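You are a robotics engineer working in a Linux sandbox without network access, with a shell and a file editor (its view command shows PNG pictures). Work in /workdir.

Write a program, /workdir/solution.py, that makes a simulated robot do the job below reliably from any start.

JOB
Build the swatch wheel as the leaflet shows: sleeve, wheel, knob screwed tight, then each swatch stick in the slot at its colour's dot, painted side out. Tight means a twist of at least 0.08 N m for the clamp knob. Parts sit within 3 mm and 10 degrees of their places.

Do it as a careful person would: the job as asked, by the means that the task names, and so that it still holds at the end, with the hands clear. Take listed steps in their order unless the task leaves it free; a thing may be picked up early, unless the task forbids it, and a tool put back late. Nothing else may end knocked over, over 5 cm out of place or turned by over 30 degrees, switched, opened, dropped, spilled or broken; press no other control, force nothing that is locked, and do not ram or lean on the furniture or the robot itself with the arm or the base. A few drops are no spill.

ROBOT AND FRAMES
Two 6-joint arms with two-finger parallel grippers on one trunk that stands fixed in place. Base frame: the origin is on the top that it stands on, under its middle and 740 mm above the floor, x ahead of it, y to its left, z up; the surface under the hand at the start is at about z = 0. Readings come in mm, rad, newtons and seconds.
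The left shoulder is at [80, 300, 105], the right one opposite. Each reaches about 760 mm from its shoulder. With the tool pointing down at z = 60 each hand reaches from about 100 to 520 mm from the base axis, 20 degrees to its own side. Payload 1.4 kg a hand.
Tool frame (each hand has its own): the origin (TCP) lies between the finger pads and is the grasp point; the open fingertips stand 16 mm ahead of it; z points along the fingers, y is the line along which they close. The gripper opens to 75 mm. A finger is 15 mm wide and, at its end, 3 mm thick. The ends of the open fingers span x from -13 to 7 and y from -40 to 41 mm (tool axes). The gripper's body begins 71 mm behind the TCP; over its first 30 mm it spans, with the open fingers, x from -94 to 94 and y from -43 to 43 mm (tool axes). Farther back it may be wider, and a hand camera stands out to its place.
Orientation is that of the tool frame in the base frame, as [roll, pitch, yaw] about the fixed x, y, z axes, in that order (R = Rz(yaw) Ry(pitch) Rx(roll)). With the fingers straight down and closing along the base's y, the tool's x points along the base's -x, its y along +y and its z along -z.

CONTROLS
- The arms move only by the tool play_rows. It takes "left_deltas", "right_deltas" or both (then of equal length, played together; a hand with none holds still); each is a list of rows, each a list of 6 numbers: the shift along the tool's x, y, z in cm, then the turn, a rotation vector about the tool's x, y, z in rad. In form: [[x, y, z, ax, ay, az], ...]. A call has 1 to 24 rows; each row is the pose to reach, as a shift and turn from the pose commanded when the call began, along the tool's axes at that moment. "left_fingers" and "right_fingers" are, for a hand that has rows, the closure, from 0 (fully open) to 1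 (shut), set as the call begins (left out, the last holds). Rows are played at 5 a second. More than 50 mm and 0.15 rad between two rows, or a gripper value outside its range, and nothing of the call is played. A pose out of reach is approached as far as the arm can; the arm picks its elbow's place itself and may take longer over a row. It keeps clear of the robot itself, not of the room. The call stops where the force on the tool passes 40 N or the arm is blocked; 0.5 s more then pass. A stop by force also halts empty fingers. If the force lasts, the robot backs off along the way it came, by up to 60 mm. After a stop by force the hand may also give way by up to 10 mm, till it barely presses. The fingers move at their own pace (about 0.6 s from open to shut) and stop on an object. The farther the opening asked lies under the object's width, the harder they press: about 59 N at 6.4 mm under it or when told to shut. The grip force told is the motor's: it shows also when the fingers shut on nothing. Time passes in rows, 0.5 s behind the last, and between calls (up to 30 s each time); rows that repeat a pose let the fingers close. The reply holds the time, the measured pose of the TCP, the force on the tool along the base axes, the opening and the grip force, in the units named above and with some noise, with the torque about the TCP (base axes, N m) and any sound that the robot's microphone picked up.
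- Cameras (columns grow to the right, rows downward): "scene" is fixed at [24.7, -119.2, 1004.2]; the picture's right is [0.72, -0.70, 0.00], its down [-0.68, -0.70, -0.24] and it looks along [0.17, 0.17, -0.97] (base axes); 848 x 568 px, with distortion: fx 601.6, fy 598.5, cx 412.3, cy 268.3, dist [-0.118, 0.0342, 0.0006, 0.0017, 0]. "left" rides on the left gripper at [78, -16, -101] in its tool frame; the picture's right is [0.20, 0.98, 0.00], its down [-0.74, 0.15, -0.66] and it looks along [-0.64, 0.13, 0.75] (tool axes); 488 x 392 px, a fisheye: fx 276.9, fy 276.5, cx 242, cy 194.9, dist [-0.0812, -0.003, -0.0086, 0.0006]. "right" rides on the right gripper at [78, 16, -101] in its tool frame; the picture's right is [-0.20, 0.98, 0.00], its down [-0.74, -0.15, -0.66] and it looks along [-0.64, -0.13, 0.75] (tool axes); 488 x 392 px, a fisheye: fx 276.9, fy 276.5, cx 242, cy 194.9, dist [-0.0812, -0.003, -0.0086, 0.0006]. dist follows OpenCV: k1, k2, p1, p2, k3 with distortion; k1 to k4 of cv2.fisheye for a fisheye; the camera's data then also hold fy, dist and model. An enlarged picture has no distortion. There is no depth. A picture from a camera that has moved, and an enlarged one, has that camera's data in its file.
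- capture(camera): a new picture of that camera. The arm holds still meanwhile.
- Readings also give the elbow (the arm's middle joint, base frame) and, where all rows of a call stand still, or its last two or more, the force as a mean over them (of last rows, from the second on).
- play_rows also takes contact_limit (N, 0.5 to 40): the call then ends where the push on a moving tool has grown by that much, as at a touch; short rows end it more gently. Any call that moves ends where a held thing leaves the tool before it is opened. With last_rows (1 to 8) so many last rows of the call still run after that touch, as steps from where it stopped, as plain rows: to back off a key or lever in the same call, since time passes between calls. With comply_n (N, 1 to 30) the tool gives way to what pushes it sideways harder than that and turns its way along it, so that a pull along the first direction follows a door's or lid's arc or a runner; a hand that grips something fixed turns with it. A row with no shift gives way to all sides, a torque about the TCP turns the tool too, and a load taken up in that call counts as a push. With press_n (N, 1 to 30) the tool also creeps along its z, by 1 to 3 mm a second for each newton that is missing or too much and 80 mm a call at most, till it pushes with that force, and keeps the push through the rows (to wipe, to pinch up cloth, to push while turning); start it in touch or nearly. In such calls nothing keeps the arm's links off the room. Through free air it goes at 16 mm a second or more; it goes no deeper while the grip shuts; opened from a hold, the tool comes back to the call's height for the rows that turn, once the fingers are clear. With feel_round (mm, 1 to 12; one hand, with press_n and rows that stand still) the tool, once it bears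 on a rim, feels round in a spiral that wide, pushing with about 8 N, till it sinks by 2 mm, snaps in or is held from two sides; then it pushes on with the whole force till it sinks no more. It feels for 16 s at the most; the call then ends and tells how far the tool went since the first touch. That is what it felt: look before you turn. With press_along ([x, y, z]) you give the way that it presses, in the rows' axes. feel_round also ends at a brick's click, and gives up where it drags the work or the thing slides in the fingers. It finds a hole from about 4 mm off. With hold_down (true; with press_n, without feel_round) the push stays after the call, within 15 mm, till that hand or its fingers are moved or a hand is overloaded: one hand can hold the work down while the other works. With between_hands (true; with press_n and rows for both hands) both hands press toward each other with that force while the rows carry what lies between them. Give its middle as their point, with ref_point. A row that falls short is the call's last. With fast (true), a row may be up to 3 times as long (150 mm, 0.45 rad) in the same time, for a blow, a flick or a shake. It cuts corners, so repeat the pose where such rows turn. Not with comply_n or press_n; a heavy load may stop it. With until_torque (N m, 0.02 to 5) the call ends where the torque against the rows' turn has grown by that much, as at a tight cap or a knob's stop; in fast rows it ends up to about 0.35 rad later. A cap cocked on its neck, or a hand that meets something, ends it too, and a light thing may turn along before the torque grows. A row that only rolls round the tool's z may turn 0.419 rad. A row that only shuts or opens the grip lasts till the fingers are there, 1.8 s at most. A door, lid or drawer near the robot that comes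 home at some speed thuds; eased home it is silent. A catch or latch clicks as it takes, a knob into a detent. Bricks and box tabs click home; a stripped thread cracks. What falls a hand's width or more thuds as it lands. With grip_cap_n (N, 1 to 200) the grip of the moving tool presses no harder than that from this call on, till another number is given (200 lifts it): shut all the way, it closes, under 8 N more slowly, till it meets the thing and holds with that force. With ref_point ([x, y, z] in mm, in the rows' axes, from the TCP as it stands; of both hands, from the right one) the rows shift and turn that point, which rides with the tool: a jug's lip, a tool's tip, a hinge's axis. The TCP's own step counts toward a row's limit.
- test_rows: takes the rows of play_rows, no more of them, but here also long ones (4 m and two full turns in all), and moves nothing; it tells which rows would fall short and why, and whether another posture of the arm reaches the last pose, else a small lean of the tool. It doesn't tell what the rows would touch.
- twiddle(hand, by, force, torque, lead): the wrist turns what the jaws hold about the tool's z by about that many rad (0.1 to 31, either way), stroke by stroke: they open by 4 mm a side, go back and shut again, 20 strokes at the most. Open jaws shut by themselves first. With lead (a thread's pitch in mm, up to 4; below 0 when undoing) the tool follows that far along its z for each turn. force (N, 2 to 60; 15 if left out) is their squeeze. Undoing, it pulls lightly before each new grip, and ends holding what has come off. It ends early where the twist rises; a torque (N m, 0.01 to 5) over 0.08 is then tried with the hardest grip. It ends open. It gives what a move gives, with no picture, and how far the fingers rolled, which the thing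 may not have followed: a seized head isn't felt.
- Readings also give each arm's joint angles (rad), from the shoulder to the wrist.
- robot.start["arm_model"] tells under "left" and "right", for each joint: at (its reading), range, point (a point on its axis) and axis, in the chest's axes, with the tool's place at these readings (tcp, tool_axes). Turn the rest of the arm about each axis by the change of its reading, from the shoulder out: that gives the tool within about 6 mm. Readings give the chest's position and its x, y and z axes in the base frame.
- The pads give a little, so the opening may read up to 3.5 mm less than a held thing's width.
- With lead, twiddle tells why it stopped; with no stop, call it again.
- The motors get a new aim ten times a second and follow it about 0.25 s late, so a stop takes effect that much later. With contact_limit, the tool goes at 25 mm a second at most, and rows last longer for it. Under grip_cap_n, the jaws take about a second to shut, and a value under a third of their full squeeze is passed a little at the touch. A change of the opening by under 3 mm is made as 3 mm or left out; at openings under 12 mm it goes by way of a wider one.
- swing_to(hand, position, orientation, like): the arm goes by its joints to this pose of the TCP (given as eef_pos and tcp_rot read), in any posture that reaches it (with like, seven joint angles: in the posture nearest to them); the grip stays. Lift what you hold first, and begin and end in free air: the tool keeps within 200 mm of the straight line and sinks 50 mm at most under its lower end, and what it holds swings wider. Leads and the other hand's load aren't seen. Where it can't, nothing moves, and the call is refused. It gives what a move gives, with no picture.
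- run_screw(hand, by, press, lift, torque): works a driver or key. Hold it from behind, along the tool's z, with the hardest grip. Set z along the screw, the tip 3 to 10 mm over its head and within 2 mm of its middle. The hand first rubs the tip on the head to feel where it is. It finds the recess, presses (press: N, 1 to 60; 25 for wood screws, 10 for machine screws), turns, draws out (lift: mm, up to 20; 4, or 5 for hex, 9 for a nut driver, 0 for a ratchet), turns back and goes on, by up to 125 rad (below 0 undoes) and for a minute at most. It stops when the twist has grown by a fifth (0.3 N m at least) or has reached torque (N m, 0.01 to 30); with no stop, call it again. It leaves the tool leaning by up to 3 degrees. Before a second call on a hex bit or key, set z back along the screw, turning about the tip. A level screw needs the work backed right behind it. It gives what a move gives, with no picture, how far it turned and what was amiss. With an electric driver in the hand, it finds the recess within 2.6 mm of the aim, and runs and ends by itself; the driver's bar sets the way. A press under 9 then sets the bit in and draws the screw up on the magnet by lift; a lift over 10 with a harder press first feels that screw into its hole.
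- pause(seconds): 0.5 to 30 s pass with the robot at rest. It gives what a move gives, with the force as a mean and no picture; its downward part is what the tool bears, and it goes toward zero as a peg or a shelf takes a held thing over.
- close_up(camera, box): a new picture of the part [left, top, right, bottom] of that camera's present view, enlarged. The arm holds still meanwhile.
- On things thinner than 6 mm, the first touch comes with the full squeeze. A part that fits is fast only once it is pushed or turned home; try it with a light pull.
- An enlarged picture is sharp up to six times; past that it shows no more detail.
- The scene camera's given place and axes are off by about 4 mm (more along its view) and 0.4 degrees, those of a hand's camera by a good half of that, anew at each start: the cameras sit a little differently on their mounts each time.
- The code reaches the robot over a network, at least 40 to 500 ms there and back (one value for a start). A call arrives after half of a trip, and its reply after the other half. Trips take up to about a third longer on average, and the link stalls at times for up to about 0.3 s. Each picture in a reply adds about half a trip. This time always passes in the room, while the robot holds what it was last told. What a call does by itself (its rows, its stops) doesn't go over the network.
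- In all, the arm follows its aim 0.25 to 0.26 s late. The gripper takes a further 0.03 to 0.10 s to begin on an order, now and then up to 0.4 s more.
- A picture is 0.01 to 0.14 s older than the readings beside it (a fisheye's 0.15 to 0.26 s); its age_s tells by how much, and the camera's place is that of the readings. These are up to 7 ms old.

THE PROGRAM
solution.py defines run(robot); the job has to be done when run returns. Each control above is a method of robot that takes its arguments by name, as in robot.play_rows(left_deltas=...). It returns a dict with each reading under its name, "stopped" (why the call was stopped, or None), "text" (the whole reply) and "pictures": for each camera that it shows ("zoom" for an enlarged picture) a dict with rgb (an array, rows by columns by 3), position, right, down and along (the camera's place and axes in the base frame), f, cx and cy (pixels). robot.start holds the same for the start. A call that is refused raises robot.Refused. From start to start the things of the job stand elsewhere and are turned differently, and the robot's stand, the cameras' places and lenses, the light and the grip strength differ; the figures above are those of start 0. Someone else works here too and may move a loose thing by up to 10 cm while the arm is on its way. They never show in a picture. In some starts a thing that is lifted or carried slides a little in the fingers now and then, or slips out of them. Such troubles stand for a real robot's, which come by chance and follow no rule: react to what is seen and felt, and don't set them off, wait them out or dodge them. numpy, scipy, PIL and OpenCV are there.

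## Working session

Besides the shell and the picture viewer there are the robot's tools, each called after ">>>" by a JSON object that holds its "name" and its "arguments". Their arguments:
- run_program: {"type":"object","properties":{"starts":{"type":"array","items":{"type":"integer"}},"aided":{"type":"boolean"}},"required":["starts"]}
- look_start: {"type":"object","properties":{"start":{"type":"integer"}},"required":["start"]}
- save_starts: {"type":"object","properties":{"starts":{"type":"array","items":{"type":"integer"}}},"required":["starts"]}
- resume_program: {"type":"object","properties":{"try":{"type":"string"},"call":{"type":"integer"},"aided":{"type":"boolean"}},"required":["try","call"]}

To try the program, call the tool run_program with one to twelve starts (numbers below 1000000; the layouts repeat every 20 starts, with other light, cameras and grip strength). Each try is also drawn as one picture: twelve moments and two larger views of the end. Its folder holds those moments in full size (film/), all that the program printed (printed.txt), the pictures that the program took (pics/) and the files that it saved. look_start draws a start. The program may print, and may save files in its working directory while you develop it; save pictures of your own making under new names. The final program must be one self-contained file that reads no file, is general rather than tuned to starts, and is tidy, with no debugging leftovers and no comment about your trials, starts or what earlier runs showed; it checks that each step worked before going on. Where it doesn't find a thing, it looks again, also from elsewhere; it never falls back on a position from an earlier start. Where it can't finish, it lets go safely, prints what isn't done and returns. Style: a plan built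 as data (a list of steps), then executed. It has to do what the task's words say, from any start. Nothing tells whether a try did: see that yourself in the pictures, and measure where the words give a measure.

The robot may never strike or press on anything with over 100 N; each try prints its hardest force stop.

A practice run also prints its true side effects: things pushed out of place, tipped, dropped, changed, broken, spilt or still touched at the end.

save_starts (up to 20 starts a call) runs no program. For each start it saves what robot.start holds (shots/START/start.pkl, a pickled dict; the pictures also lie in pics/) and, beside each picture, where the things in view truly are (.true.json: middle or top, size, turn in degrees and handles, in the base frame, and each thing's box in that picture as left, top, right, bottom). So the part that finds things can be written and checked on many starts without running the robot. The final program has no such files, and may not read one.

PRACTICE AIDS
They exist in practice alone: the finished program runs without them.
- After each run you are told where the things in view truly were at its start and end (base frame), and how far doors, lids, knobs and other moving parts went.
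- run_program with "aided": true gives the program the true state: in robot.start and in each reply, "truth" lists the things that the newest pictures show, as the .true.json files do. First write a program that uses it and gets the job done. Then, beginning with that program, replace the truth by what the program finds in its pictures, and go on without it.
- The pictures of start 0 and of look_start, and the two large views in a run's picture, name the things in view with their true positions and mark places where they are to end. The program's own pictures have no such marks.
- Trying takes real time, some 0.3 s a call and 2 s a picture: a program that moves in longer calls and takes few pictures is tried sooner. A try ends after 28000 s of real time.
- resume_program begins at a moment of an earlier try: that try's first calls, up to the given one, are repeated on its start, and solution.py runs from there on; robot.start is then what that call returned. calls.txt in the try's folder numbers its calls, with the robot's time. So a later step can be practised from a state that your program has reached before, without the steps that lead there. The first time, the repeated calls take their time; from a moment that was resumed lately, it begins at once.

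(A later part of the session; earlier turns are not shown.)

>>> {"name": "run_program", "arguments": {"starts": [201,206,207,208,209,210]}}

```text
start 201: the program ran to its end; ended at 907 s after 573 calls; force stops 0; side effects: none; picture: runs/028_start201/film.png
truly, at the start (base frame, mm): spacer sleeve middle [423.0, -146.0, 33.0], turned -19.0 degrees; slotted wheel middle [349.0, 250.0, 25.0], turned 141.0 degrees; red swatch stick middle [227.0, 152.0, 45.0], turned -90.0 degrees; orange swatch stick middle [227.0, -160.0, 45.0], turned -90.0 degrees; yellow swatch stick middle [227.0, 288.0, 45.0], turned -90.0 degrees; green swatch stick middle [227.0, -228.0, 45.0], turned -90.0 degrees; teal swatch stick middle [227.0, 220.0, 45.0], turned -90.0 degrees; purple swatch stick middle [227.0, -262.0, 45.0], turned -90.0 degrees; pink swatch stick middle [227.0, 322.0, 45.0], turned -90.0 degrees; brown swatch stick middle [227.0, -194.0, 45.0], turned -90.0 degrees; black swatch stick middle [227.0, 254.0, 45.0], turned -90.0 degrees; white swatch stick middle [227.0, -126.0, 45.0], turned -90.0 degrees; grey swatch stick middle [227.0, 186.0, 45.0], turned -90.0 degrees; clamp knob middle [342.0, -209.0, 17.0], turned 142.0 degrees; green parts board middle [330.0, 30.0, 10.0], turned -90.0 degrees; swatch wheel foot middle [295.0, 30.0, 63.0], turned -90.0 degrees
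truly, at the end (base frame, mm): spacer sleeve middle [295.0, 30.0, 47.0], turned 25.0 degrees; slotted wheel middle [295.0, 30.0, 89.0], turned -91.0 degrees; red swatch stick middle [232.0, 30.0, 112.0], turned -93.0 degrees; orange swatch stick middle [240.0, -1.0, 112.0], turned -58.0 degrees; yellow swatch stick middle [264.0, -23.0, 112.0], turned -32.0 degrees; green swatch stick middle [294.0, -30.0, 112.0], turned -1.0 degrees; teal swatch stick middle [324.0, -22.0, 112.0], turned 29.0 degrees; blue swatch stick middle [346.0, -1.0, 112.0], turned 59.0 degrees; purple swatch stick middle [354.0, 29.0, 112.0], turned 89.0 degrees; pink swatch stick middle [347.0, 59.0, 112.0], turned 119.0 degrees; brown swatch stick middle [328.0, 86.0, 112.0], turned 149.0 degrees; black swatch stick middle [296.0, 95.0, 112.0], turned 179.0 degrees; white swatch stick middle [265.0, 81.0, 112.0], turned -151.0 degrees; grey swatch stick middle [239.0, 63.0, 112.0], turned -121.0 degrees; clamp knob middle [295.0, 30.0, 114.0], turned 142.0 degrees; swatch wheel foot middle [295.0, 30.0, 63.0], turned -90.0 degrees
The swatch wheel is built.

start 206: the program ran to its end; ended at 983 s after 578 calls; force stops 0; side effects: none; picture: runs/028_start206/film.png
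truly, at the start (base frame, mm): spacer sleeve middle [385.0, -152.0, 33.0], turned 178.0 degrees; slotted wheel middle [375.0, 255.0, 25.0], turned 7.0 degrees; orange swatch stick middle [227.0, -160.0, 45.0], turned -90.0 degrees; yellow swatch stick middle [227.0, 288.0, 45.0], turned -90.0 degrees; green swatch stick middle [227.0, -228.0, 45.0], turned -90.0 degrees; blue swatch stick middle [227.0, -92.0, 45.0], turned -90.0 degrees; purple swatch stick middle [227.0, -262.0, 45.0], turned -90.0 degrees; pink swatch stick middle [227.0, 322.0, 45.0], turned -90.0 degrees; brown swatch stick middle [227.0, -194.0, 45.0], turned -90.0 degrees; black swatch stick middle [227.0, 254.0, 45.0], turned -90.0 degrees; white swatch stick middle [227.0, -126.0, 45.0], turned -90.0 degrees; clamp knob middle [360.0, -205.0, 17.0], turned -90.0 degrees; green parts board middle [330.0, 30.0, 10.0], turned -90.0 degrees; swatch wheel foot middle [295.0, 30.0, 63.0], turned -90.0 degrees; swatch wheel leaflet middle [596.0, 51.0, 133.0], turned -91.0 degrees
truly, at the end (base frame, mm): spacer sleeve middle [295.0, 31.0, 47.0], turned 163.0 degrees; slotted wheel middle [295.0, 30.0, 89.0], turned -92.0 degrees; red swatch stick middle [232.0, 32.0, 112.0], turned -93.0 degrees; orange swatch stick middle [240.0, 1.0, 112.0], turned -60.0 degrees; yellow swatch stick middle [261.0, -25.0, 112.0], turned -32.0 degrees; green swatch stick middle [293.0, -29.0, 112.0], turned -2.0 degrees; teal swatch stick middle [325.0, -27.0, 112.0], turned 28.0 degrees; blue swatch stick middle [345.0, -1.0, 112.0], turned 58.0 degrees; purple swatch stick middle [360.0, 28.0, 112.0], turned 88.0 degrees; pink swatch stick middle [352.0, 61.0, 112.0], turned 118.0 degrees; brown swatch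 stick middle [329.0, 85.0, 112.0], turned 148.0 degrees; black swatch stick middle [297.0, 89.0, 112.0], turned 178.0 degrees; white swatch stick middle [264.0, 87.0, 112.0], turned -152.0 degrees; grey swatch stick middle [239.0, 64.0, 112.0], turned -122.0 degrees; clamp knob middle [295.0, 30.0, 114.0], turned -90.0 degrees; swatch wheel foot middle [295.0, 30.0, 63.0], turned -90.0 degrees
The swatch wheel is built.

start 207: the program ran to its end; ended at 1055 s after 605 calls; force stops 0; side effects: none; picture: runs/028_start207/film.png
truly, at the start (base frame, mm): spacer sleeve middle [425.0, -112.0, 33.0], turned 130.0 degrees; slotted wheel middle [365.0, 235.0, 25.0], turned -70.0 degrees; red swatch stick middle [227.0, 152.0, 45.0], turned -90.0 degrees; orange swatch stick middle [227.0, -160.0, 45.0], turned -90.0 degrees; yellow swatch stick middle [227.0, 288.0, 45.0], turned -90.0 degrees; green swatch stick middle [227.0, -228.0, 45.0], turned -90.0 degrees; teal swatch stick middle [227.0, 220.0, 45.0], turned -90.0 degrees; blue swatch stick middle [227.0, -92.0, 45.0], turned -90.0 degrees; purple swatch stick middle [227.0, -262.0, 45.0], turned -90.0 degrees; pink swatch stick middle [227.0, 322.0, 45.0], turned -90.0 degrees; brown swatch stick middle [227.0, -194.0, 45.0], turned -90.0 degrees; black swatch stick middle [227.0, 254.0, 45.0], turned -90.0 degrees; white swatch stick middle [227.0, -126.0, 45.0], turned -90.0 degrees; grey swatch stick middle [227.0, 186.0, 45.0], turned -90.0 degrees; clamp knob middle [360.0, -205.0, 17.0], turned -90.0 degrees; green parts board middle [330.0, 30.0, 10.0], turned -90.0 degrees
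truly, at the end (base frame, mm): spacer sleeve middle [296.0, 30.0, 47.0], turned 160.0 degrees; slotted wheel middle [295.0, 30.0, 89.0], turned -90.0 degrees; red swatch stick middle [233.0, 30.0, 112.0], turned -93.0 degrees; orange swatch stick middle [243.0, 0.0, 112.0], turned -59.0 degrees; yellow swatch stick middle [263.0, -27.0, 112.0], turned -30.0 degrees; green swatch stick middle [295.0, -35.0, 112.0], turned 0.0 degrees; teal swatch stick middle [325.0, -22.0, 112.0], turned 30.0 degrees; blue swatch stick middle [352.0, -3.0, 112.0], turned 60.0 degrees; purple swatch stick middle [360.0, 30.0, 112.0], turned 90.0 degrees; pink swatch stick middle [352.0, 62.0, 112.0], turned 120.0 degrees; brown swatch stick middle [325.0, 81.0, 112.0], turned 150.0 degrees; black swatch stick middle [295.0, 89.0, 112.0], turned -180.0 degrees; white swatch stick middle [262.0, 86.0, 112.0], turned -150.0 degrees; grey swatch stick middle [244.0, 59.0, 112.0], turned -120.0 degrees; clamp knob middle [295.0, 30.0, 114.0], turned -74.0 degrees; swatch wheel foot middle [295.0, 30.0, 63.0], turned -90.0 degrees
The swatch wheel is built.

start 208: the program ran to its end; ended at 1065 s after 629 calls; force stops 0; side effects: none; picture: runs/028_start208/film.png
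truly, at the start (base frame, mm): spacer sleeve middle [435.0, -156.0, 33.0], turned -20.0 degrees; slotted wheel middle [348.0, 253.0, 25.0], turned 108.0 degrees; red swatch stick middle [227.0, 152.0, 45.0], turned -90.0 degrees; orange swatch stick middle [227.0, -160.0, 45.0], turned -90.0 degrees; yellow swatch stick middle [227.0, 288.0, 45.0], turned -90.0 degrees; green swatch stick middle [227.0, -228.0, 45.0], turned -90.0 degrees; teal swatch stick middle [227.0, 220.0, 45.0], turned -90.0 degrees; blue swatch stick middle [227.0, -92.0, 45.0], turned -90.0 degrees; purple swatch stick middle [227.0, -262.0, 45.0], turned -90.0 degrees; pink swatch stick middle [227.0, 322.0, 45.0], turned -90.0 degrees; brown swatch stick middle [227.0, -194.0, 45.0], turned -90.0 degrees; black swatch stick middle [227.0, 254.0, 45.0], turned -90.0 degrees; white swatch stick middle [227.0, -126.0, 45.0], turned -90.0 degrees; grey swatch stick middle [227.0, 186.0, 45.0], turned -90.0 degrees; clamp knob middle [360.0, -205.0, 17.0], turned -90.0 degrees; swatch wheel leaflet middle [579.0, 155.0, 133.0], turned -88.0 degrees
truly, at the end (base frame, mm): spacer sleeve middle [295.0, 30.0, 47.0], turned 25.0 degrees; slotted wheel middle [295.0, 30.0, 89.0], turned -90.0 degrees; red swatch stick middle [232.0, 29.0, 112.0], turned -93.0 degrees; orange swatch stick middle [243.0, 0.0, 112.0], turned -60.0 degrees; yellow swatch stick middle [262.0, -27.0, 112.0], turned -30.0 degrees; green swatch stick middle [295.0, -30.0, 112.0], turned 0.0 degrees; teal swatch stick middle [327.0, -26.0, 112.0], turned 30.0 degrees; blue swatch stick middle [346.0, 0.0, 112.0], turned 60.0 degrees; purple swatch stick middle [354.0, 30.0, 112.0], turned 90.0 degrees; pink swatch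 stick middle [351.0, 62.0, 112.0], turned 120.0 degrees; brown swatch stick middle [324.0, 81.0, 112.0], turned 150.0 degrees; black swatch stick middle [295.0, 89.0, 112.0], turned -180.0 degrees; white swatch stick middle [262.0, 86.0, 112.0], turned -150.0 degrees; grey swatch stick middle [238.0, 62.0, 112.0], turned -120.0 degrees; clamp knob middle [295.0, 30.0, 114.0], turned -75.0 degrees; swatch wheel foot middle [295.0, 30.0, 63.0], turned -90.0 degrees
fit purple: the purple has slid in the fingers
fit purple: the purple does not show in the hand
The swatch wheel is built.

start 209: the program ran to its end; ended at 997 s after 607 calls; force stops 0; side effects: none; picture: runs/028_start209/film.png
truly, at the start (base frame, mm): spacer sleeve middle [367.0, -176.0, 33.0], turned 177.0 degrees; slotted wheel middle [365.0, 235.0, 25.0], turned -70.0 degrees; red swatch stick middle [227.0, 152.0, 45.0], turned -90.0 degrees; orange swatch stick middle [227.0, -160.0, 45.0], turned -90.0 degrees; yellow swatch stick middle [227.0, 288.0, 45.0], turned -90.0 degrees; green swatch stick middle [227.0, -228.0, 45.0], turned -90.0 degrees; teal swatch stick middle [227.0, 220.0, 45.0], turned -90.0 degrees; blue swatch stick middle [227.0, -92.0, 45.0], turned -90.0 degrees; purple swatch stick middle [227.0, -262.0, 45.0], turned -90.0 degrees; pink swatch stick middle [227.0, 322.0, 45.0], turned -90.0 degrees; brown swatch stick middle [227.0, -194.0, 45.0], turned -90.0 degrees; black swatch stick middle [227.0, 254.0, 45.0], turned -90.0 degrees; white swatch stick middle [227.0, -126.0, 45.0], turned -90.0 degrees; grey swatch stick middle [227.0, 186.0, 45.0], turned -90.0 degrees; clamp knob middle [321.0, -226.0, 17.0], turned 82.0 degrees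; green parts board middle [330.0, 30.0, 10.0], turned -90.0 degrees
truly, at the end (base frame, mm): spacer sleeve middle [295.0, 31.0, 47.0], turned 162.0 degrees; slotted wheel middle [295.0, 31.0, 89.0], turned -91.0 degrees; red swatch stick middle [232.0, 32.0, 112.0], turned -92.0 degrees; orange swatch stick middle [243.0, 2.0, 112.0], turned -61.0 degrees; yellow swatch stick middle [265.0, -21.0, 112.0], turned -31.0 degrees; green swatch stick middle [294.0, -29.0, 112.0], turned -1.0 degrees; teal swatch stick middle [326.0, -26.0, 112.0], turned 29.0 degrees; blue swatch stick middle [346.0, 0.0, 112.0], turned 59.0 degrees; purple swatch stick middle [354.0, 30.0, 112.0], turned 89.0 degrees; pink swatch stick middle [347.0, 60.0, 112.0], turned 119.0 degrees; brown swatch stick middle [325.0, 82.0, 112.0], turned 149.0 degrees; black swatch stick middle [296.0, 90.0, 112.0], turned 179.0 degrees; white swatch stick middle [263.0, 88.0, 112.0], turned -151.0 degrees; grey swatch stick middle [239.0, 64.0, 112.0], turned -121.0 degrees; clamp knob middle [295.0, 30.0, 114.0], turned 113.0 degrees; swatch wheel foot middle [295.0, 30.0, 63.0], turned -90.0 degrees
The swatch wheel is built.

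start 210: the program ran to its end; ended at 997 s after 578 calls; force stops 0; side effects: none; picture: runs/028_start210/film.png
truly, at the start (base frame, mm): spacer sleeve middle [342.0, -96.0, 33.0], turned 0.0 degrees; slotted wheel middle [365.0, 235.0, 25.0], turned -70.0 degrees; red swatch stick middle [227.0, 152.0, 45.0], turned -90.0 degrees; orange swatch stick middle [227.0, -160.0, 45.0], turned -90.0 degrees; yellow swatch stick middle [227.0, 288.0, 45.0], turned -90.0 degrees; green swatch stick middle [227.0, -228.0, 45.0], turned -90.0 degrees; blue swatch stick middle [227.0, -92.0, 45.0], turned -90.0 degrees; purple swatch stick middle [227.0, -262.0, 45.0], turned -90.0 degrees; pink swatch stick middle [227.0, 322.0, 45.0], turned -90.0 degrees; brown swatch stick middle [227.0, -194.0, 45.0], turned -90.0 degrees; white swatch stick middle [227.0, -126.0, 45.0], turned -90.0 degrees; grey swatch stick middle [227.0, 186.0, 45.0], turned -90.0 degrees; clamp knob middle [360.0, -205.0, 17.0], turned -90.0 degrees; green parts board middle [330.0, 30.0, 10.0], turned -90.0 degrees; swatch wheel foot middle [295.0, 30.0, 63.0], turned -90.0 degrees; swatch wheel leaflet middle [605.0, 71.0, 133.0], turned -87.0 degrees
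truly, at the end (base frame, mm): spacer sleeve middle [294.0, 30.0, 47.0], turned -30.0 degrees; slotted wheel middle [295.0, 30.0, 89.0], turned -92.0 degrees; red swatch stick middle [232.0, 32.0, 112.0], turned -94.0 degrees; orange swatch stick middle [241.0, 1.0, 112.0], turned -62.0 degrees; yellow swatch stick middle [264.0, -21.0, 112.0], turned -32.0 degrees; green swatch stick middle [293.0, -33.0, 112.0], turned -2.0 degrees; teal swatch stick middle [323.0, -23.0, 112.0], turned 28.0 degrees; blue swatch stick middle [346.0, -1.0, 112.0], turned 58.0 degrees; purple swatch stick middle [360.0, 28.0, 112.0], turned 88.0 degrees; pink swatch stick middle [347.0, 58.0, 112.0], turned 118.0 degrees; brown swatch stick middle [327.0, 81.0, 112.0], turned 149.0 degrees; black swatch stick middle [296.0, 89.0, 112.0], turned 178.0 degrees; white swatch stick middle [267.0, 82.0, 112.0], turned -152.0 degrees; grey swatch stick middle [240.0, 64.0, 112.0], turned -122.0 degrees; clamp knob middle [295.0, 30.0, 114.0], turned -91.0 degrees; swatch wheel foot middle [295.0, 30.0, 63.0], turned -90.0 degrees
The swatch wheel is built.
```

```bash
cd /workdir && cp -r src bak/src_028 && for d in runs/028_*; do echo "== $d"; grep -E "SLID|BLOCKED|SETBACK|UNSEEN|NOWATCHER|INSPECTED|CRASH|GIVEUP|REFUSED" $d/log.txt | cut -c1-110; done
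```

```text
== runs/028_start201
181 SETBACK the left arm: stopped in row 14 (left hand): the torque grew by the amount asked; the commanded po
572 INSPECTED, unseen: []
== runs/028_start206
185 SETBACK the left arm: stopped in row 13 (left hand): the torque grew by the amount asked; the commanded po
403    SLID black [1.5 0.0 -1.5 0.0 -2.0 -0.0]
577 INSPECTED, unseen: []
== runs/028_start207
187 SETBACK the left arm: stopped in row 16 (left hand): the torque grew by the amount asked; the commanded po
314    SLID teal [-4.5 0.0 0.0 0.0 4.0 0.0]
547    SLID orange [-3.0 -0.0 -0.0 -0.0 4.0 -0.0]
558 BLOCKED orange 2
604 INSPECTED, unseen: []
== runs/028_start208
190 SETBACK the left arm: stopped in row 14 (left hand): the torque grew by the amount asked; the commanded po
236    SLID purple [1.5 -0.0 0.0 0.0 -6.0 -0.0]
236 SETBACK the purple has slid in the fingers
244 SETBACK the purple does not show in the hand
454    SLID black [1.5 0.0 -0.0 0.0 -2.0 0.0]
628 INSPECTED, unseen: []
== runs/028_start209
176 SETBACK the left arm: stopped in row 16 (left hand): the torque grew by the amount asked; the commanded po
606 INSPECTED, unseen: []
== runs/028_start210
176 SETBACK the left arm: stopped in row 13 (left hand): the torque grew by the amount asked; the commanded po
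307    SLID teal [-1.5 -0.0 0.0 -0.0 2.0 0.0]
577 INSPECTED, unseen: []
```

```bash
cd /workdir && grep -v -E "ok rack|ok foot|ok wheel|finger n" runs/028_start208/log.txt | sed -n '/===== fit purple/,/===== fit blue/p' | grep -E "PLAN|purple|SETBACK|PIC" | cut -c1-130 | head -60
```

```text
222 ===== fit purple
222 PLAN grip purple right open 22 q [20.0 -13.0 114.0 92.0 21.0 111.0] tilt 24 0.0s
225 r PIC [79, 0, 307, 227]
225    ok purple n75 s0.81 x3 [-0.4 -0.0 0.1 0.1 -3.1 -3.1]
228 r PIC [53, 0, 344, 290]
228    ok purple n75 s0.94 x4 [-0.6 0.2 -0.2 0.1 -0.3 -3.1]
231 PLAN seat wheel goal [371.8 26.5 76.4 0.0 -0.0 -0.2] q [43.0 35.0 42.0 91.0 -18.0 -45.0] 0.0s
235 l PIC [14, 0, 210, 195]
236 r PIC [201, 0, 441, 240]
236    SLID purple [1.5 -0.0 0.0 0.0 -6.0 -0.0]
236    ok purple n49 s0.53 x6 [0.7 9.6 2.3 8.8 -0.6 -0.8]
236    ok purple n91 s0.92 x3 [0.9 -0.8 -0.5 -0.9 -1.1 1.0]
236 SETBACK the purple has slid in the fingers
237 PLAN seat wheel SPARE [309.6 -34.9 76.4 -0.0 -0.1 -90.2] q [44.0 22.0 61.0 94.0 4.0 43.0] 0.3s
243 l PIC [64, 0, 257, 192]
244 r PIC [192, 0, 425, 233]
244    FAIL purple n91 s0.56 x18 [-0.1 -12.4 0.1 -12.7 -0.2 1.6]
244    ok purple n90 s0.88 x4 [-0.3 -3.7 -0.8 -4.0 -0.3 3.1]
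244 SETBACK the purple does not show in the hand
245 PLAN seat wheel SPARE [309.6 -35.3 76.3 -0.0 -0.1 -90.2] q [45.0 19.0 65.0 90.0 7.0 44.0] 0.3s
251 l PIC [170, 0, 351, 180]
252 r PIC [181, 0, 413, 232]
252    ok purple n92 s0.78 x10 [-0.0 -9.1 0.4 -9.6 -0.0 1.4]
252    ok purple n89 s0.93 x7 [-1.2 -0.2 1.1 -0.5 1.0 1.9]
255 l PIC [179, 0, 343, 163]
256 r PIC [193, 0, 440, 246]
256    ok purple n91 s0.78 x2 [-0.4 -0.0 -0.3 -0.2 0.0 2.2]
256    ok purple n89 s0.92 x1 [0.0 0.1 0.1 -0.0 0.1 1.8]
263 l PIC [179, 0, 343, 163]
264 r PIC [189, 0, 420, 231]
264    ok purple n104 s0.86 x1 [-0.8 0.0 0.4 -0.0 4.2 -0.5]
264    ok purple n104 s0.90 x0 [-0.1 0.2 -0.3 0.0 -0.1 1.0]
264 released purple [-0.4 0.1 0.1 0.0 4.1 0.1] wheelspin 0.1 
264 PLAN grip purple right open 22 q [51.0 5.0 85.0 71.0 21.0 47.0] tilt 32 0.0s
267 r PIC [194, 0, 439, 245]
267    ok purple n104 s0.89 x0 [0.1 -0.1 0.3 -0.1 -0.0 0.2]
269 r PIC [190, 0, 460, 270]
269    ok purple n105 s0.73 x1 [0.1 0.2 -0.2 -0.0 -0.3 1.6]
273 PLAN seat wheel goal [372.0 26.1 76.2 -0.0 0.1 -0.5] q [41.0 28.0 54.0 79.0 -25.0 -45.0] 0.0s
276 l PIC [21, 0, 220, 199]
277 r PIC [186, 0, 417, 231]
277    ok purple n86 s0.93 x1 [-0.7 1.7 1.4 1.3 0.2 -0.5]
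277    ok purple n95 s0.88 x2 [0.5 0.1 -0.2 -0.3 -0.3 -3.2]
279 l PIC [43, 0, 199, 155]
280 r PIC [189, 0, 449, 259]
280    ok purple n85 s0.76 x4 [-0.4 0.0 1.5 0.1 0.1 -1.4]
280    ok purple n93 s0.92 x2 [-0.2 0.1 -0.1 -0.1 -0.2 1.5]
286 l PIC [48, 0, 194, 146]
287 r PIC [194, 0, 433, 239]
287    ok purple n104 s0.90 x1 [0.3 0.0 -0.2 0.5 -3.8 -0.7]
287    ok purple n104 s0.86 x2 [-0.0 -0.2 0.7 -0.8 -0.9 0.1]
287 released purple [0.2 0.1 0.3 -0.3 -4.6 -0.1] wheelspin 1.2 
```

```bash
cd /workdir && ls && cat build.sh && ./build.sh final && wc -l solution.py && awk 'length>120' solution.py | head && md5sum solution.py
```

```text
an1.py
an2.py
an3.py
an4.py
ba.py
baf.py
bak
build.sh
cal1.pkl
cal1.py
cal2.py
cal3.py
cal4.py
dev.py
ed.py
ex1.py
ex2.py
ex3.py
ex4.py
ex5.py
explore_base.py
feas.py
inj.py
kin0.py
mkres.py
mock.py
mont.py
off.py
pics
pl1.py
rep1.py
res.py
runs
shots
solution.py
src
st1.py
start0
t1.py
t2.py
t3.py
tmp
tr.py
v0.py
view
vt.py
#!/bin/bash
# build.sh [extra.py]: dev build;  build.sh final: clean build
cd /workdir
if [ "$1" = final ]; then cat src/*.py | cat -s > /dev/null; python3 - <<'PY'
import glob,re
s=''.join(open(f).read() for f in sorted(glob.glob('src/*.py')))
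s=re.sub(r'\n{4,}','\n\n\n',s).rstrip()+'\n'
open('solution.py','w').write(s)
PY
else cat src/*.py $1 dev.py > solution.py; fi
python3 -c "import ast;ast.parse(open('solution.py').read())"; wc -l solution.py
1943 solution.py
1943 solution.py
ef0ba904adc2337f95f05e9588fe9302  solution.py
```

```bash
cd /workdir && sed -n 1,420p solution.py
```

```text
"""Builds the swatch wheel: sleeve, wheel, knob screwed tight, then the twelve swatch sticks.

The hand cameras fit models of the parts to the edges in their pictures. One Kalman filter turns
these fits into the places of the parts and into the errors of both arms and cameras. Lengths are
in mm, angles in rad, poses are 4 x 4 matrices, and a twist is a shift followed by a turn.
"""
from collections import namedtuple
from contextlib import suppress
from itertools import accumulate

import cv2
import numpy as np
from numpy.linalg import inv, norm
from scipy.optimize import linear_sum_assignment
from scipy.spatial import ConvexHull
from scipy.spatial.transform import Rotation

DEG = np.pi / 180
X, Z = np.eye(3)[::2]


class Setback(Exception):
    """A step has not worked."""


class Stop(Setback):
    """The robot has ended a move early."""


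# ---------------------------------------------------------------------------------------- geometry

def unit(v):
    return v / (norm(v, axis=-1, keepdims=True) + 1e-12)


def shift(x=0.0, y=0.0, z=0.0):
    offset = np.stack(np.broadcast_arrays(x, y, z), -1)
    pose = np.zeros(offset.shape[:-1] + (4, 4)) + np.eye(4)
    pose[..., :3, 3] = offset
    return pose


def spin(axis, angle):
    """The turn about the x (0), y (1) or z (2) axis."""
    i, j = (axis + 1) % 3, (axis + 2) % 3
    pose = np.zeros(np.shape(angle) + (4, 4)) + np.eye(4)
    pose[..., i, i] = pose[..., j, j] = np.cos(angle)
    pose[..., j, i] = np.sin(angle)
    pose[..., i, j] = -np.sin(angle)
    return pose


def turns(step, first=0, last=360):
    return spin(2, np.arange(first, last, step) * DEG)


def frame(position, rotation):
    pose = shift(*np.moveaxis(np.asarray(position, float), -1, 0))
    pose[..., :3, :3] = rotation.as_matrix()
    return pose


def twist(x):
    return frame(x[..., :3], Rotation.from_rotvec(x[..., 3:]))


def untwist(pose):
    return np.concatenate([pose[..., :3, 3], Rotation.from_matrix(pose[..., :3, :3]).as_rotvec()], -1)


def adjoint(pose):
    turn = pose[:3, :3]
    return np.block([[turn, np.cross(pose[:3, 3], turn.T).T], [np.zeros((3, 3)), turn]])


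def apply(pose, points):
    """The points (n x 3) carried by one pose or by each of many."""
    return points @ np.swapaxes(pose[..., :3, :3], -1, -2) + pose[..., None, :3, 3]


def seen_from(pose, point):
    """One point in the frame of a pose or of each of many."""
    return np.einsum("...ji,...j->...i", pose[..., :3, :3], point - pose[..., :3, 3])


def row_lengths(poses):
    """How many rows of play_rows each step along some paths of the tool takes, with a little to spare."""
    steps = inv(poses[..., :-1, :, :]) @ poses[..., 1:, :, :]
    ways = untwist(steps.reshape(-1, 4, 4)).reshape(steps.shape[:-2] + (6,))
    return np.maximum(norm(ways[..., :3], axis=-1) / 44, norm(ways[..., 3:], axis=-1) / 0.135)


def grid(*axes):
    return [a.ravel() for a in np.meshgrid(*axes, indexing="ij")]


def pointing(yaw, tilt):
    """The tool with its fingers down, leaning by tilt toward its camera, then turned by yaw."""
    return spin(2, yaw) @ spin(1, np.pi - tilt)


def spread(mm, degrees):
    """Six standard deviations, from one or three each for the shift and the turn."""
    return np.r_[np.ones(3) * mm, np.ones(3) * degrees * DEG]


def scatter(deviations, about=np.eye(4)):
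    """The covariance of twists that have these deviations about a frame."""
    root = adjoint(about) * deviations
    return root @ root.T


# ------------------------------------------------------------------------------------------ shapes
# An edge sample has six rows: point, tangent, outward direction, the normals of the two faces that
# meet there, and the colour inside. It shows where just one of the two faces is turned to the eye.

def edge_samples(a, b, outward, normal_a, normal_b, colour, step):
    count = max(1, round(norm(b - a) / step))
    return [[a + (k + 0.5) / count * (b - a), unit(b - a), outward, normal_a, normal_b, colour]
            for k in range(count)]


def mark(corners, normal, colour, step=4.0):
    """The edge samples of a flat convex patch of colour."""
    corners = np.asarray(corners, float)
    return np.array([sample for a, b in zip(corners, np.roll(corners, -1, 0)) for sample in edge_samples(
        a, b, (a + b) / 2 - corners.mean(0), normal, np.zeros(3), colour, step)])


def circle(radius, z, count=32, x=0.0, y=0.0):
    a = np.arange(count) * 2 * np.pi / count
    radius *= 1 + np.pi ** 2 / 2 / count ** 2
    return np.c_[x + radius * np.cos(a), y + radius * np.sin(a), np.full(count, z)]


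def block(x, y, z):
    return np.stack(grid(x, y, z), 1).astype(float)


def rod(radius, bottom, top, count=32, x=0.0, y=0.0):
    return np.vstack([circle(radius, z, count, x, y) for z in (bottom, top)])


class Solid:
    """The convex hull of some corners. Without a colour, its outline is not looked for."""

    def __init__(self, corners, colour=None, step=4.0):
        hull = ConvexHull(corners)
        self.corners = hull.points[hull.vertices]
        self.planes = np.unique(hull.equations.round(4), axis=0)
        self.centre = (self.corners.min(0) + self.corners.max(0)) / 2
        self.radius = norm(self.corners - self.centre, axis=1).max()
        samples = []
        for face, others in enumerate(hull.neighbors):
            for k, other in enumerate(others):
                n, m = hull.equations[[face, other], :3]
                if other > face and n @ m < 0.9999:
                    a, b = hull.points[np.delete(hull.simplices[face], k)]
                    samples += edge_samples(a, b, n + m, n, m, colour or (0, 0, 0), step)
        samples = np.array(samples)
        self.points = np.vstack([self.corners, samples[:, 0]])
        self.edges = samples if colour else samples[:0]

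    def heights(self, points):
        return points @ self.planes[:, :3].T + self.planes[:, 3]

    def hides(self, eye, points, halo=0.0):
        """Which of the points lie behind this solid, or within halo of its outline."""
        rays = points - eye
        along = np.clip((self.centre - eye) @ rays.T / (rays ** 2).sum(1), 0, 1)
        hidden = norm(eye + along[:, None] * rays - self.centre, axis=1) < self.radius + halo
        if hidden.any():
            a, b = self.heights(eye) + 0.25 - halo, self.heights(points[hidden]) + 0.25 - halo
            cut = a / (a - b + 1e-9)
            enter = np.where(a > 0, np.where(b < 0, cut, 2), 0).max(1)
            hidden[hidden] = (0 < enter) & (enter < np.where((a <= 0) & (b > 0), cut, 1).min(1))
        return hidden


class Shape:
    """Convex solids and the marks on them, with points spread over them for clearance tests."""

    def __init__(self, solids, marks=(), spacing=6.0):
        self.solids = solids
        self.edges = np.vstack([s.edges for s in solids] + list(marks))
        for solid in solids:
            self.edges = self.edges[solid.heights(self.edges[:, 0] + 0.3 * unit(self.edges[:, 2])
                                                  + 0.2 * self.edges[:, 3]).max(1) > -0.05]
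        points = np.vstack([s.points for s in solids] + [m[:, 0] for m in marks])
        self.points = points[np.unique(np.round(points / spacing), axis=0, return_index=True)[1]]
        self.centre = (points.min(0) + points.max(0)) / 2
        self.radius = norm(points - self.centre, axis=1).max()
        self.height = points[:, 2].max()


PAINTS = {
    "red": (165, 35, 42), "orange": (205, 90, 35), "yellow": (205, 165, 35), "green": (42, 112, 60),
    "teal": (42, 122, 132), "blue": (38, 52, 175), "purple": (88, 42, 128), "pink": (220, 125, 160),
    "brown": (112, 62, 42), "black": (40, 38, 40), "white": (212, 205, 205), "grey": (100, 100, 108)}
PLASTIC, STEEL, RUBBER = (166, 166, 174), (150, 150, 155), (48, 48, 48)
FELT, BEIGE = (112, 150, 126), (190, 170, 145)

BOARD_TOP, BOARD_SIZE = 8.0, np.array([257.6, 626.6])
FOOT_TOP, POST_SHOULDER, THREAD_START, POST_TOP = 14.0, 97.6, 103.0, 110.0
THREAD_TURNS = 6.5
SLEEVE_HEIGHT, DISC_TOP, HUB_TOP, RACK_TOP, SLOT_FLOOR = 50.0, 14.0, 34.0, 11.0, 3.0
RACKS = shift(-103, np.array([207, -207])) @ spin(2, np.pi)  # on the board
RACK_SLOTS = shift(0, 34.0 * (np.arange(6) - 2.5))
WHEEL_SPOKES = spin(2, np.pi + np.arange(12) * 30 * DEG)
WHEEL_RADIUS, SLOT_RADIUS = 77.5, 62.0
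WHEEL_SLOTS = WHEEL_SPOKES @ shift(SLOT_RADIUS, 0, SLOT_FLOOR)


def board_shape():
    corners = block(*np.outer(BOARD_SIZE / 2 - 9.6, [-1, 1]), [0])
    return Shape([Solid(np.vstack([rod(9.6, -BOARD_TOP, 0, 12, x, y) for x, y, _ in corners]), FELT, 10)])


def foot_shape():
    """The arrow points along -x; the flat of the post faces +x."""
    arrow = [(x, y, z) for x, y in ((-52, 0), (-32, 9), (-32, -9)) for z in (FOOT_TOP + 0.5, 15)]
    post = np.vstack([rod(5.85, FOOT_TOP, 94.5, 24), circle(4.3, POST_SHOULDER, 24)])
    post[:, 0] = np.minimum(post[:, 0], 4.1)
    thread = np.vstack([rod(2.9, POST_SHOULDER, 108.3, 16), circle(1.8, POST_TOP, 16)])
    return Shape([Solid(rod(54.6, 0, 11, 72), None, 8),
                  Solid(np.vstack([circle(54.6, 11, 72), circle(52, FOOT_TOP, 72)]), STEEL, 8),
                  Solid(arrow, PAINTS["red"], 1.5), Solid(post, STEEL), Solid(thread, STEEL, 3)], spacing=8)


def rack_shape():
    return Shape([Solid(block((-11.9, 11.9), (-100.2, 100.2), (0, RACK_TOP)), PLASTIC, 3)], spacing=12)


def wheel_shape():
    """The red dot lies toward -x, as the foot's arrow does."""
    label = np.array([(77.9, -8.1, 3.1), (77.9, 8.1, 3.1), (77.9, 8.1, 12.2), (77.9, -8.1, 12.2)])
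    marks = []
    for spoke, paint in zip(WHEEL_SPOKES, PAINTS.values()):
        marks.append(mark(apply(spoke, circle(7.65, 14.6, 20, 47)), Z, paint))
        marks.append(mark(apply(spoke, label), unit(spoke[:3, 0] - 0.4 * Z), paint))
    return Shape([Solid(rod(WHEEL_RADIUS, 0, DISC_TOP, 60), PLASTIC, 14), Solid(rod(15.7, DISC_TOP, HUB_TOP), None, 8)],
                 marks, 10)


def sleeve_shape():
    return Shape([Solid(rod(10.9, 0, SLEEVE_HEIGHT), (185, 185, 185))])


def knob_shape():
    return Shape([Solid(np.vstack([rod(14.4, 0, 14.8), circle(12.8, 16), circle(6, 18)]), (35, 35, 38), 3)])


def stick_shape(paint):
    """The origin is at the tip, z runs to the head, and x leaves the painted side."""
    profile = [(48, 7.3), (49.7, 7.9), (62.5, 7.9), (71, 6.2), (73.4, 4.9)]
    outline = np.array([(-1.4, side * half, z) for z, half in profile for side in (-1, 1)])
    rim, dome = outline + 0.3 * X, block([1.4], (-4.2, 4.2), (49, 66))
    stripe = [(1.4, -5.55, 29.3), (1.4, 5.55, 29.3), (1.4, 5.55, 48), (1.4, -5.55, 48)]
    shape = Shape([Solid(block((-1.4, 1.4), (-5.55, 5.55), (0, 48)), BEIGE, 1.5),
                   Solid(np.vstack([outline, rim]), BEIGE, 2.5), Solid(np.vstack([rim, dome]), paint, 2.5)],
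                  [mark(stripe, X, paint, 2.5)], 5)
    _, y, z = shape.edges[:, 0].T
    shape.edges = shape.edges[(np.abs(z - 48.5) > 1) | (np.abs(y) > 6)]
    return shape


def finger_shape(side):
    """The origin is in the plane of the pad, with the tool's axes."""
    tip = [(6.1, 0, 16), (6.1, 2.8, 16), (-5.8, 0, 16), (-5.8, 2.8, 16)]
    knuckle = [(6.25, 0.6, -14), (6.25, 8.1, -14), (-31.4, 0.6, -14), (-31.4, 2.5, -14)]
    root = [(6.5, 0, -60), (6.5, 23, -48), (-95, 0, -60), (-92, 2.5, -48), (6.5, 20, -60)]
    shape = Shape([Solid(np.multiply(tip + knuckle, (1, side, 1)), RUBBER, 1.5),
                   Solid(np.multiply(knuckle + root, (1, side, 1)))], spacing=20)
    shape.edges = shape.edges[shape.edges[:, 0, 2] > -12]
    return shape


def palm_shape(side):
    lens = block((72, 99), (-17 * side - 14, -17 * side + 14), (-124, -96))
    return Shape([Solid(block((-97, 10), (-43, 43), (-85, -58)), None, 20),
                  Solid(rod(33, -200, -85, 12, -44), None, 25),
                  Solid(np.vstack([lens, block([-15], (-8, 8), (-160, -140))]), None, 25)], spacing=20)


# ------------------------------------------------------------------------------------------ belief

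class Belief:
    """A Kalman filter over a tree of frames, with six unknowns for each."""

    def __init__(self):
        self.nodes, self.covariance = [], np.zeros((0, 0))

    def add(self, node):
        self.nodes.append(node)
        self.covariance = np.pad(self.covariance, (0, 6))
        return slice(len(self.covariance) - 6, len(self.covariance))

    def fade(self, node, keep, deviations, about=np.eye(4)):
        """Keeps a part of what is known of a node, and adds fresh doubt about a frame in it."""
        self.covariance[node.slot] *= keep
        self.covariance[:, node.slot] *= keep
        self.covariance[node.slot, node.slot] += scatter(deviations, about)

    def correct(self, jacobian, before, step, after):
        """Takes in that a relative pose has moved by step, its covariance going from before to after."""
        gain = self.covariance @ jacobian.T @ inv(before)
        self.covariance -= gain @ (before - after) @ gain.T
        self.covariance = (self.covariance + self.covariance.T) / 2
        for node in self.nodes:
            node.nudge(gain[node.slot] @ step)


class Node:
    """A frame whose pose in its parent's frame (or else the base frame) is being estimated."""

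    def __init__(self, belief, parent=None, local=None, deviations=None):
        self.belief, self.slot = belief, belief.add(self)
        self.parent, self.local = parent, local
        if deviations is not None:
            belief.fade(self, 0, deviations)

    def attach(self, parent, local, deviations, about=np.eye(4)):
        self.parent, self.local = parent, local
        self.belief.fade(self, 0, deviations, about)

    def doubt(self, deviations, about=np.eye(4)):
        self.belief.fade(self, 1, deviations, about)

    @property
    def pose(self):
        return self.parent.pose @ self.local if self.parent else self.local

    def jacobian(self):
        """How the unknowns move this frame, as twists in the base frame."""
        jacobian = self.parent.jacobian() if self.parent else np.zeros((6, len(self.belief.covariance)))
        jacobian[:, self.slot] = self.columns()
        return jacobian

    def columns(self):
        return adjoint(self.pose)

    def nudge(self, step):
        if self.local is not None:
            self.local = self.local @ twist(step)


class Body(Node):
    """A frame with a shape. Its local pose is None while its place is unknown."""

    halo = 0.0  # how far round its outline it may hide other things

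    def __init__(self, belief, name, shape, *place):
        super().__init__(belief, *place)
        self.name, self.shape = name, shape
        self.freedom = np.ones(6)  # which parts of a twist change its look
        share = max(0.2 / shape.radius, 0.003)
        self.misfit = spread(0.7 * share * shape.radius, share / DEG)  # how far off a fit of the model may be
        self.last_points = np.zeros((0, 3))

    @property
    def known(self):
        return self.local is not None and getattr(self.parent, "known", True)

    @property
    def points(self):
        """Points spread over the body, where it is or where it last was."""
        return apply(self.pose, self.shape.points) if self.known else self.last_points

    def level(self, pose):
        """The axes of the base frame at the body's middle, as seen from the body when it has this pose."""
        return inv(pose) @ shift(*apply(pose, self.shape.centre[None])[0])

    def forget(self):
        self.parent = self.local = None


class Chain(Node):
    """The six joints of an arm. Its unknowns are the errors of their readings."""

    AXES = (2, 1, 1, 1, 0, 2)
    FLEX = np.array([0, 0.03, 0.11, 0.2, 0.55, 0]) * DEG  # rad per N m
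    MASSES = np.array([1.4, 1.0, 0.85, 0.7])  # upper arm, forearm, wrist, gripper

    def __init__(self, belief, model, chest):
        real = [0, 1, 3, 4, 5, 6]
        points, axes = np.array(model["point"])[real] + chest, np.array(model["axis"])[real]
        tool = frame(model["tcp"] + chest, Rotation.from_matrix(np.transpose(model["tool_axes"])))
        wrist = points[5] + axes[5] * (axes[5] @ (points[4] - points[5]))
        root = shift(*points[0, :2], points[1, 2])
        self.offset = norm(points[1, :2] - points[0, :2])
        self.lengths = norm(np.diff([*points[1:4], wrist], axis=0), axis=1)
        self.flange = shift(*-seen_from(tool, wrist))
        self.angles, self.errors = self.inverse(inv(root) @ tool), np.zeros(6)
        signs = np.sign((self.screws(self.angles)[1] * axes).sum(1))
        travel = np.array(model["range"])[real] - np.array(model["at"])[real, None]
        self.limits = np.sort(self.angles[:, None] + signs[:, None] * travel, axis=1)
        self.root = root
        super().__init__(belief, Node(belief, None, root, spread(4.5, 0.8)), self.forward(self.angles),
                         np.array([0.7, 0.7, 0.9, 2.2, 1.2, 4.0]) * DEG)

    def links(self, angles):
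        steps = [np.eye(4), shift(self.offset), *shift(0, 0, self.lengths), np.eye(4)]
        pose, poses = np.eye(4), []
        for k, step in enumerate(steps):
            pose = pose @ step @ spin(self.AXES[k], angles[..., k])
            poses.append(pose)
        return poses

    def forward(self, angles):
        return self.links(angles)[-1] @ self.flange

    def inverse(self, pose, stretched=np.nan):
        """The joint angles with the elbow up. stretched is the elbow's cosine for a pose out of reach."""
        wrist = pose @ inv(self.flange)
        x, y, z = np.moveaxis(wrist[..., :3, 3], -1, 0)
        heading = np.arctan2(y, x)
        local = spin(2, -heading) @ wrist
        pitch = np.arctan2(local[..., 0, 2], local[..., 2, 2]) % (2 * np.pi)
        sway = -np.arcsin(np.clip(local[..., 1, 2], -1, 1))
        roll = np.arctan2(local[..., 1, 0], local[..., 1, 1])
```

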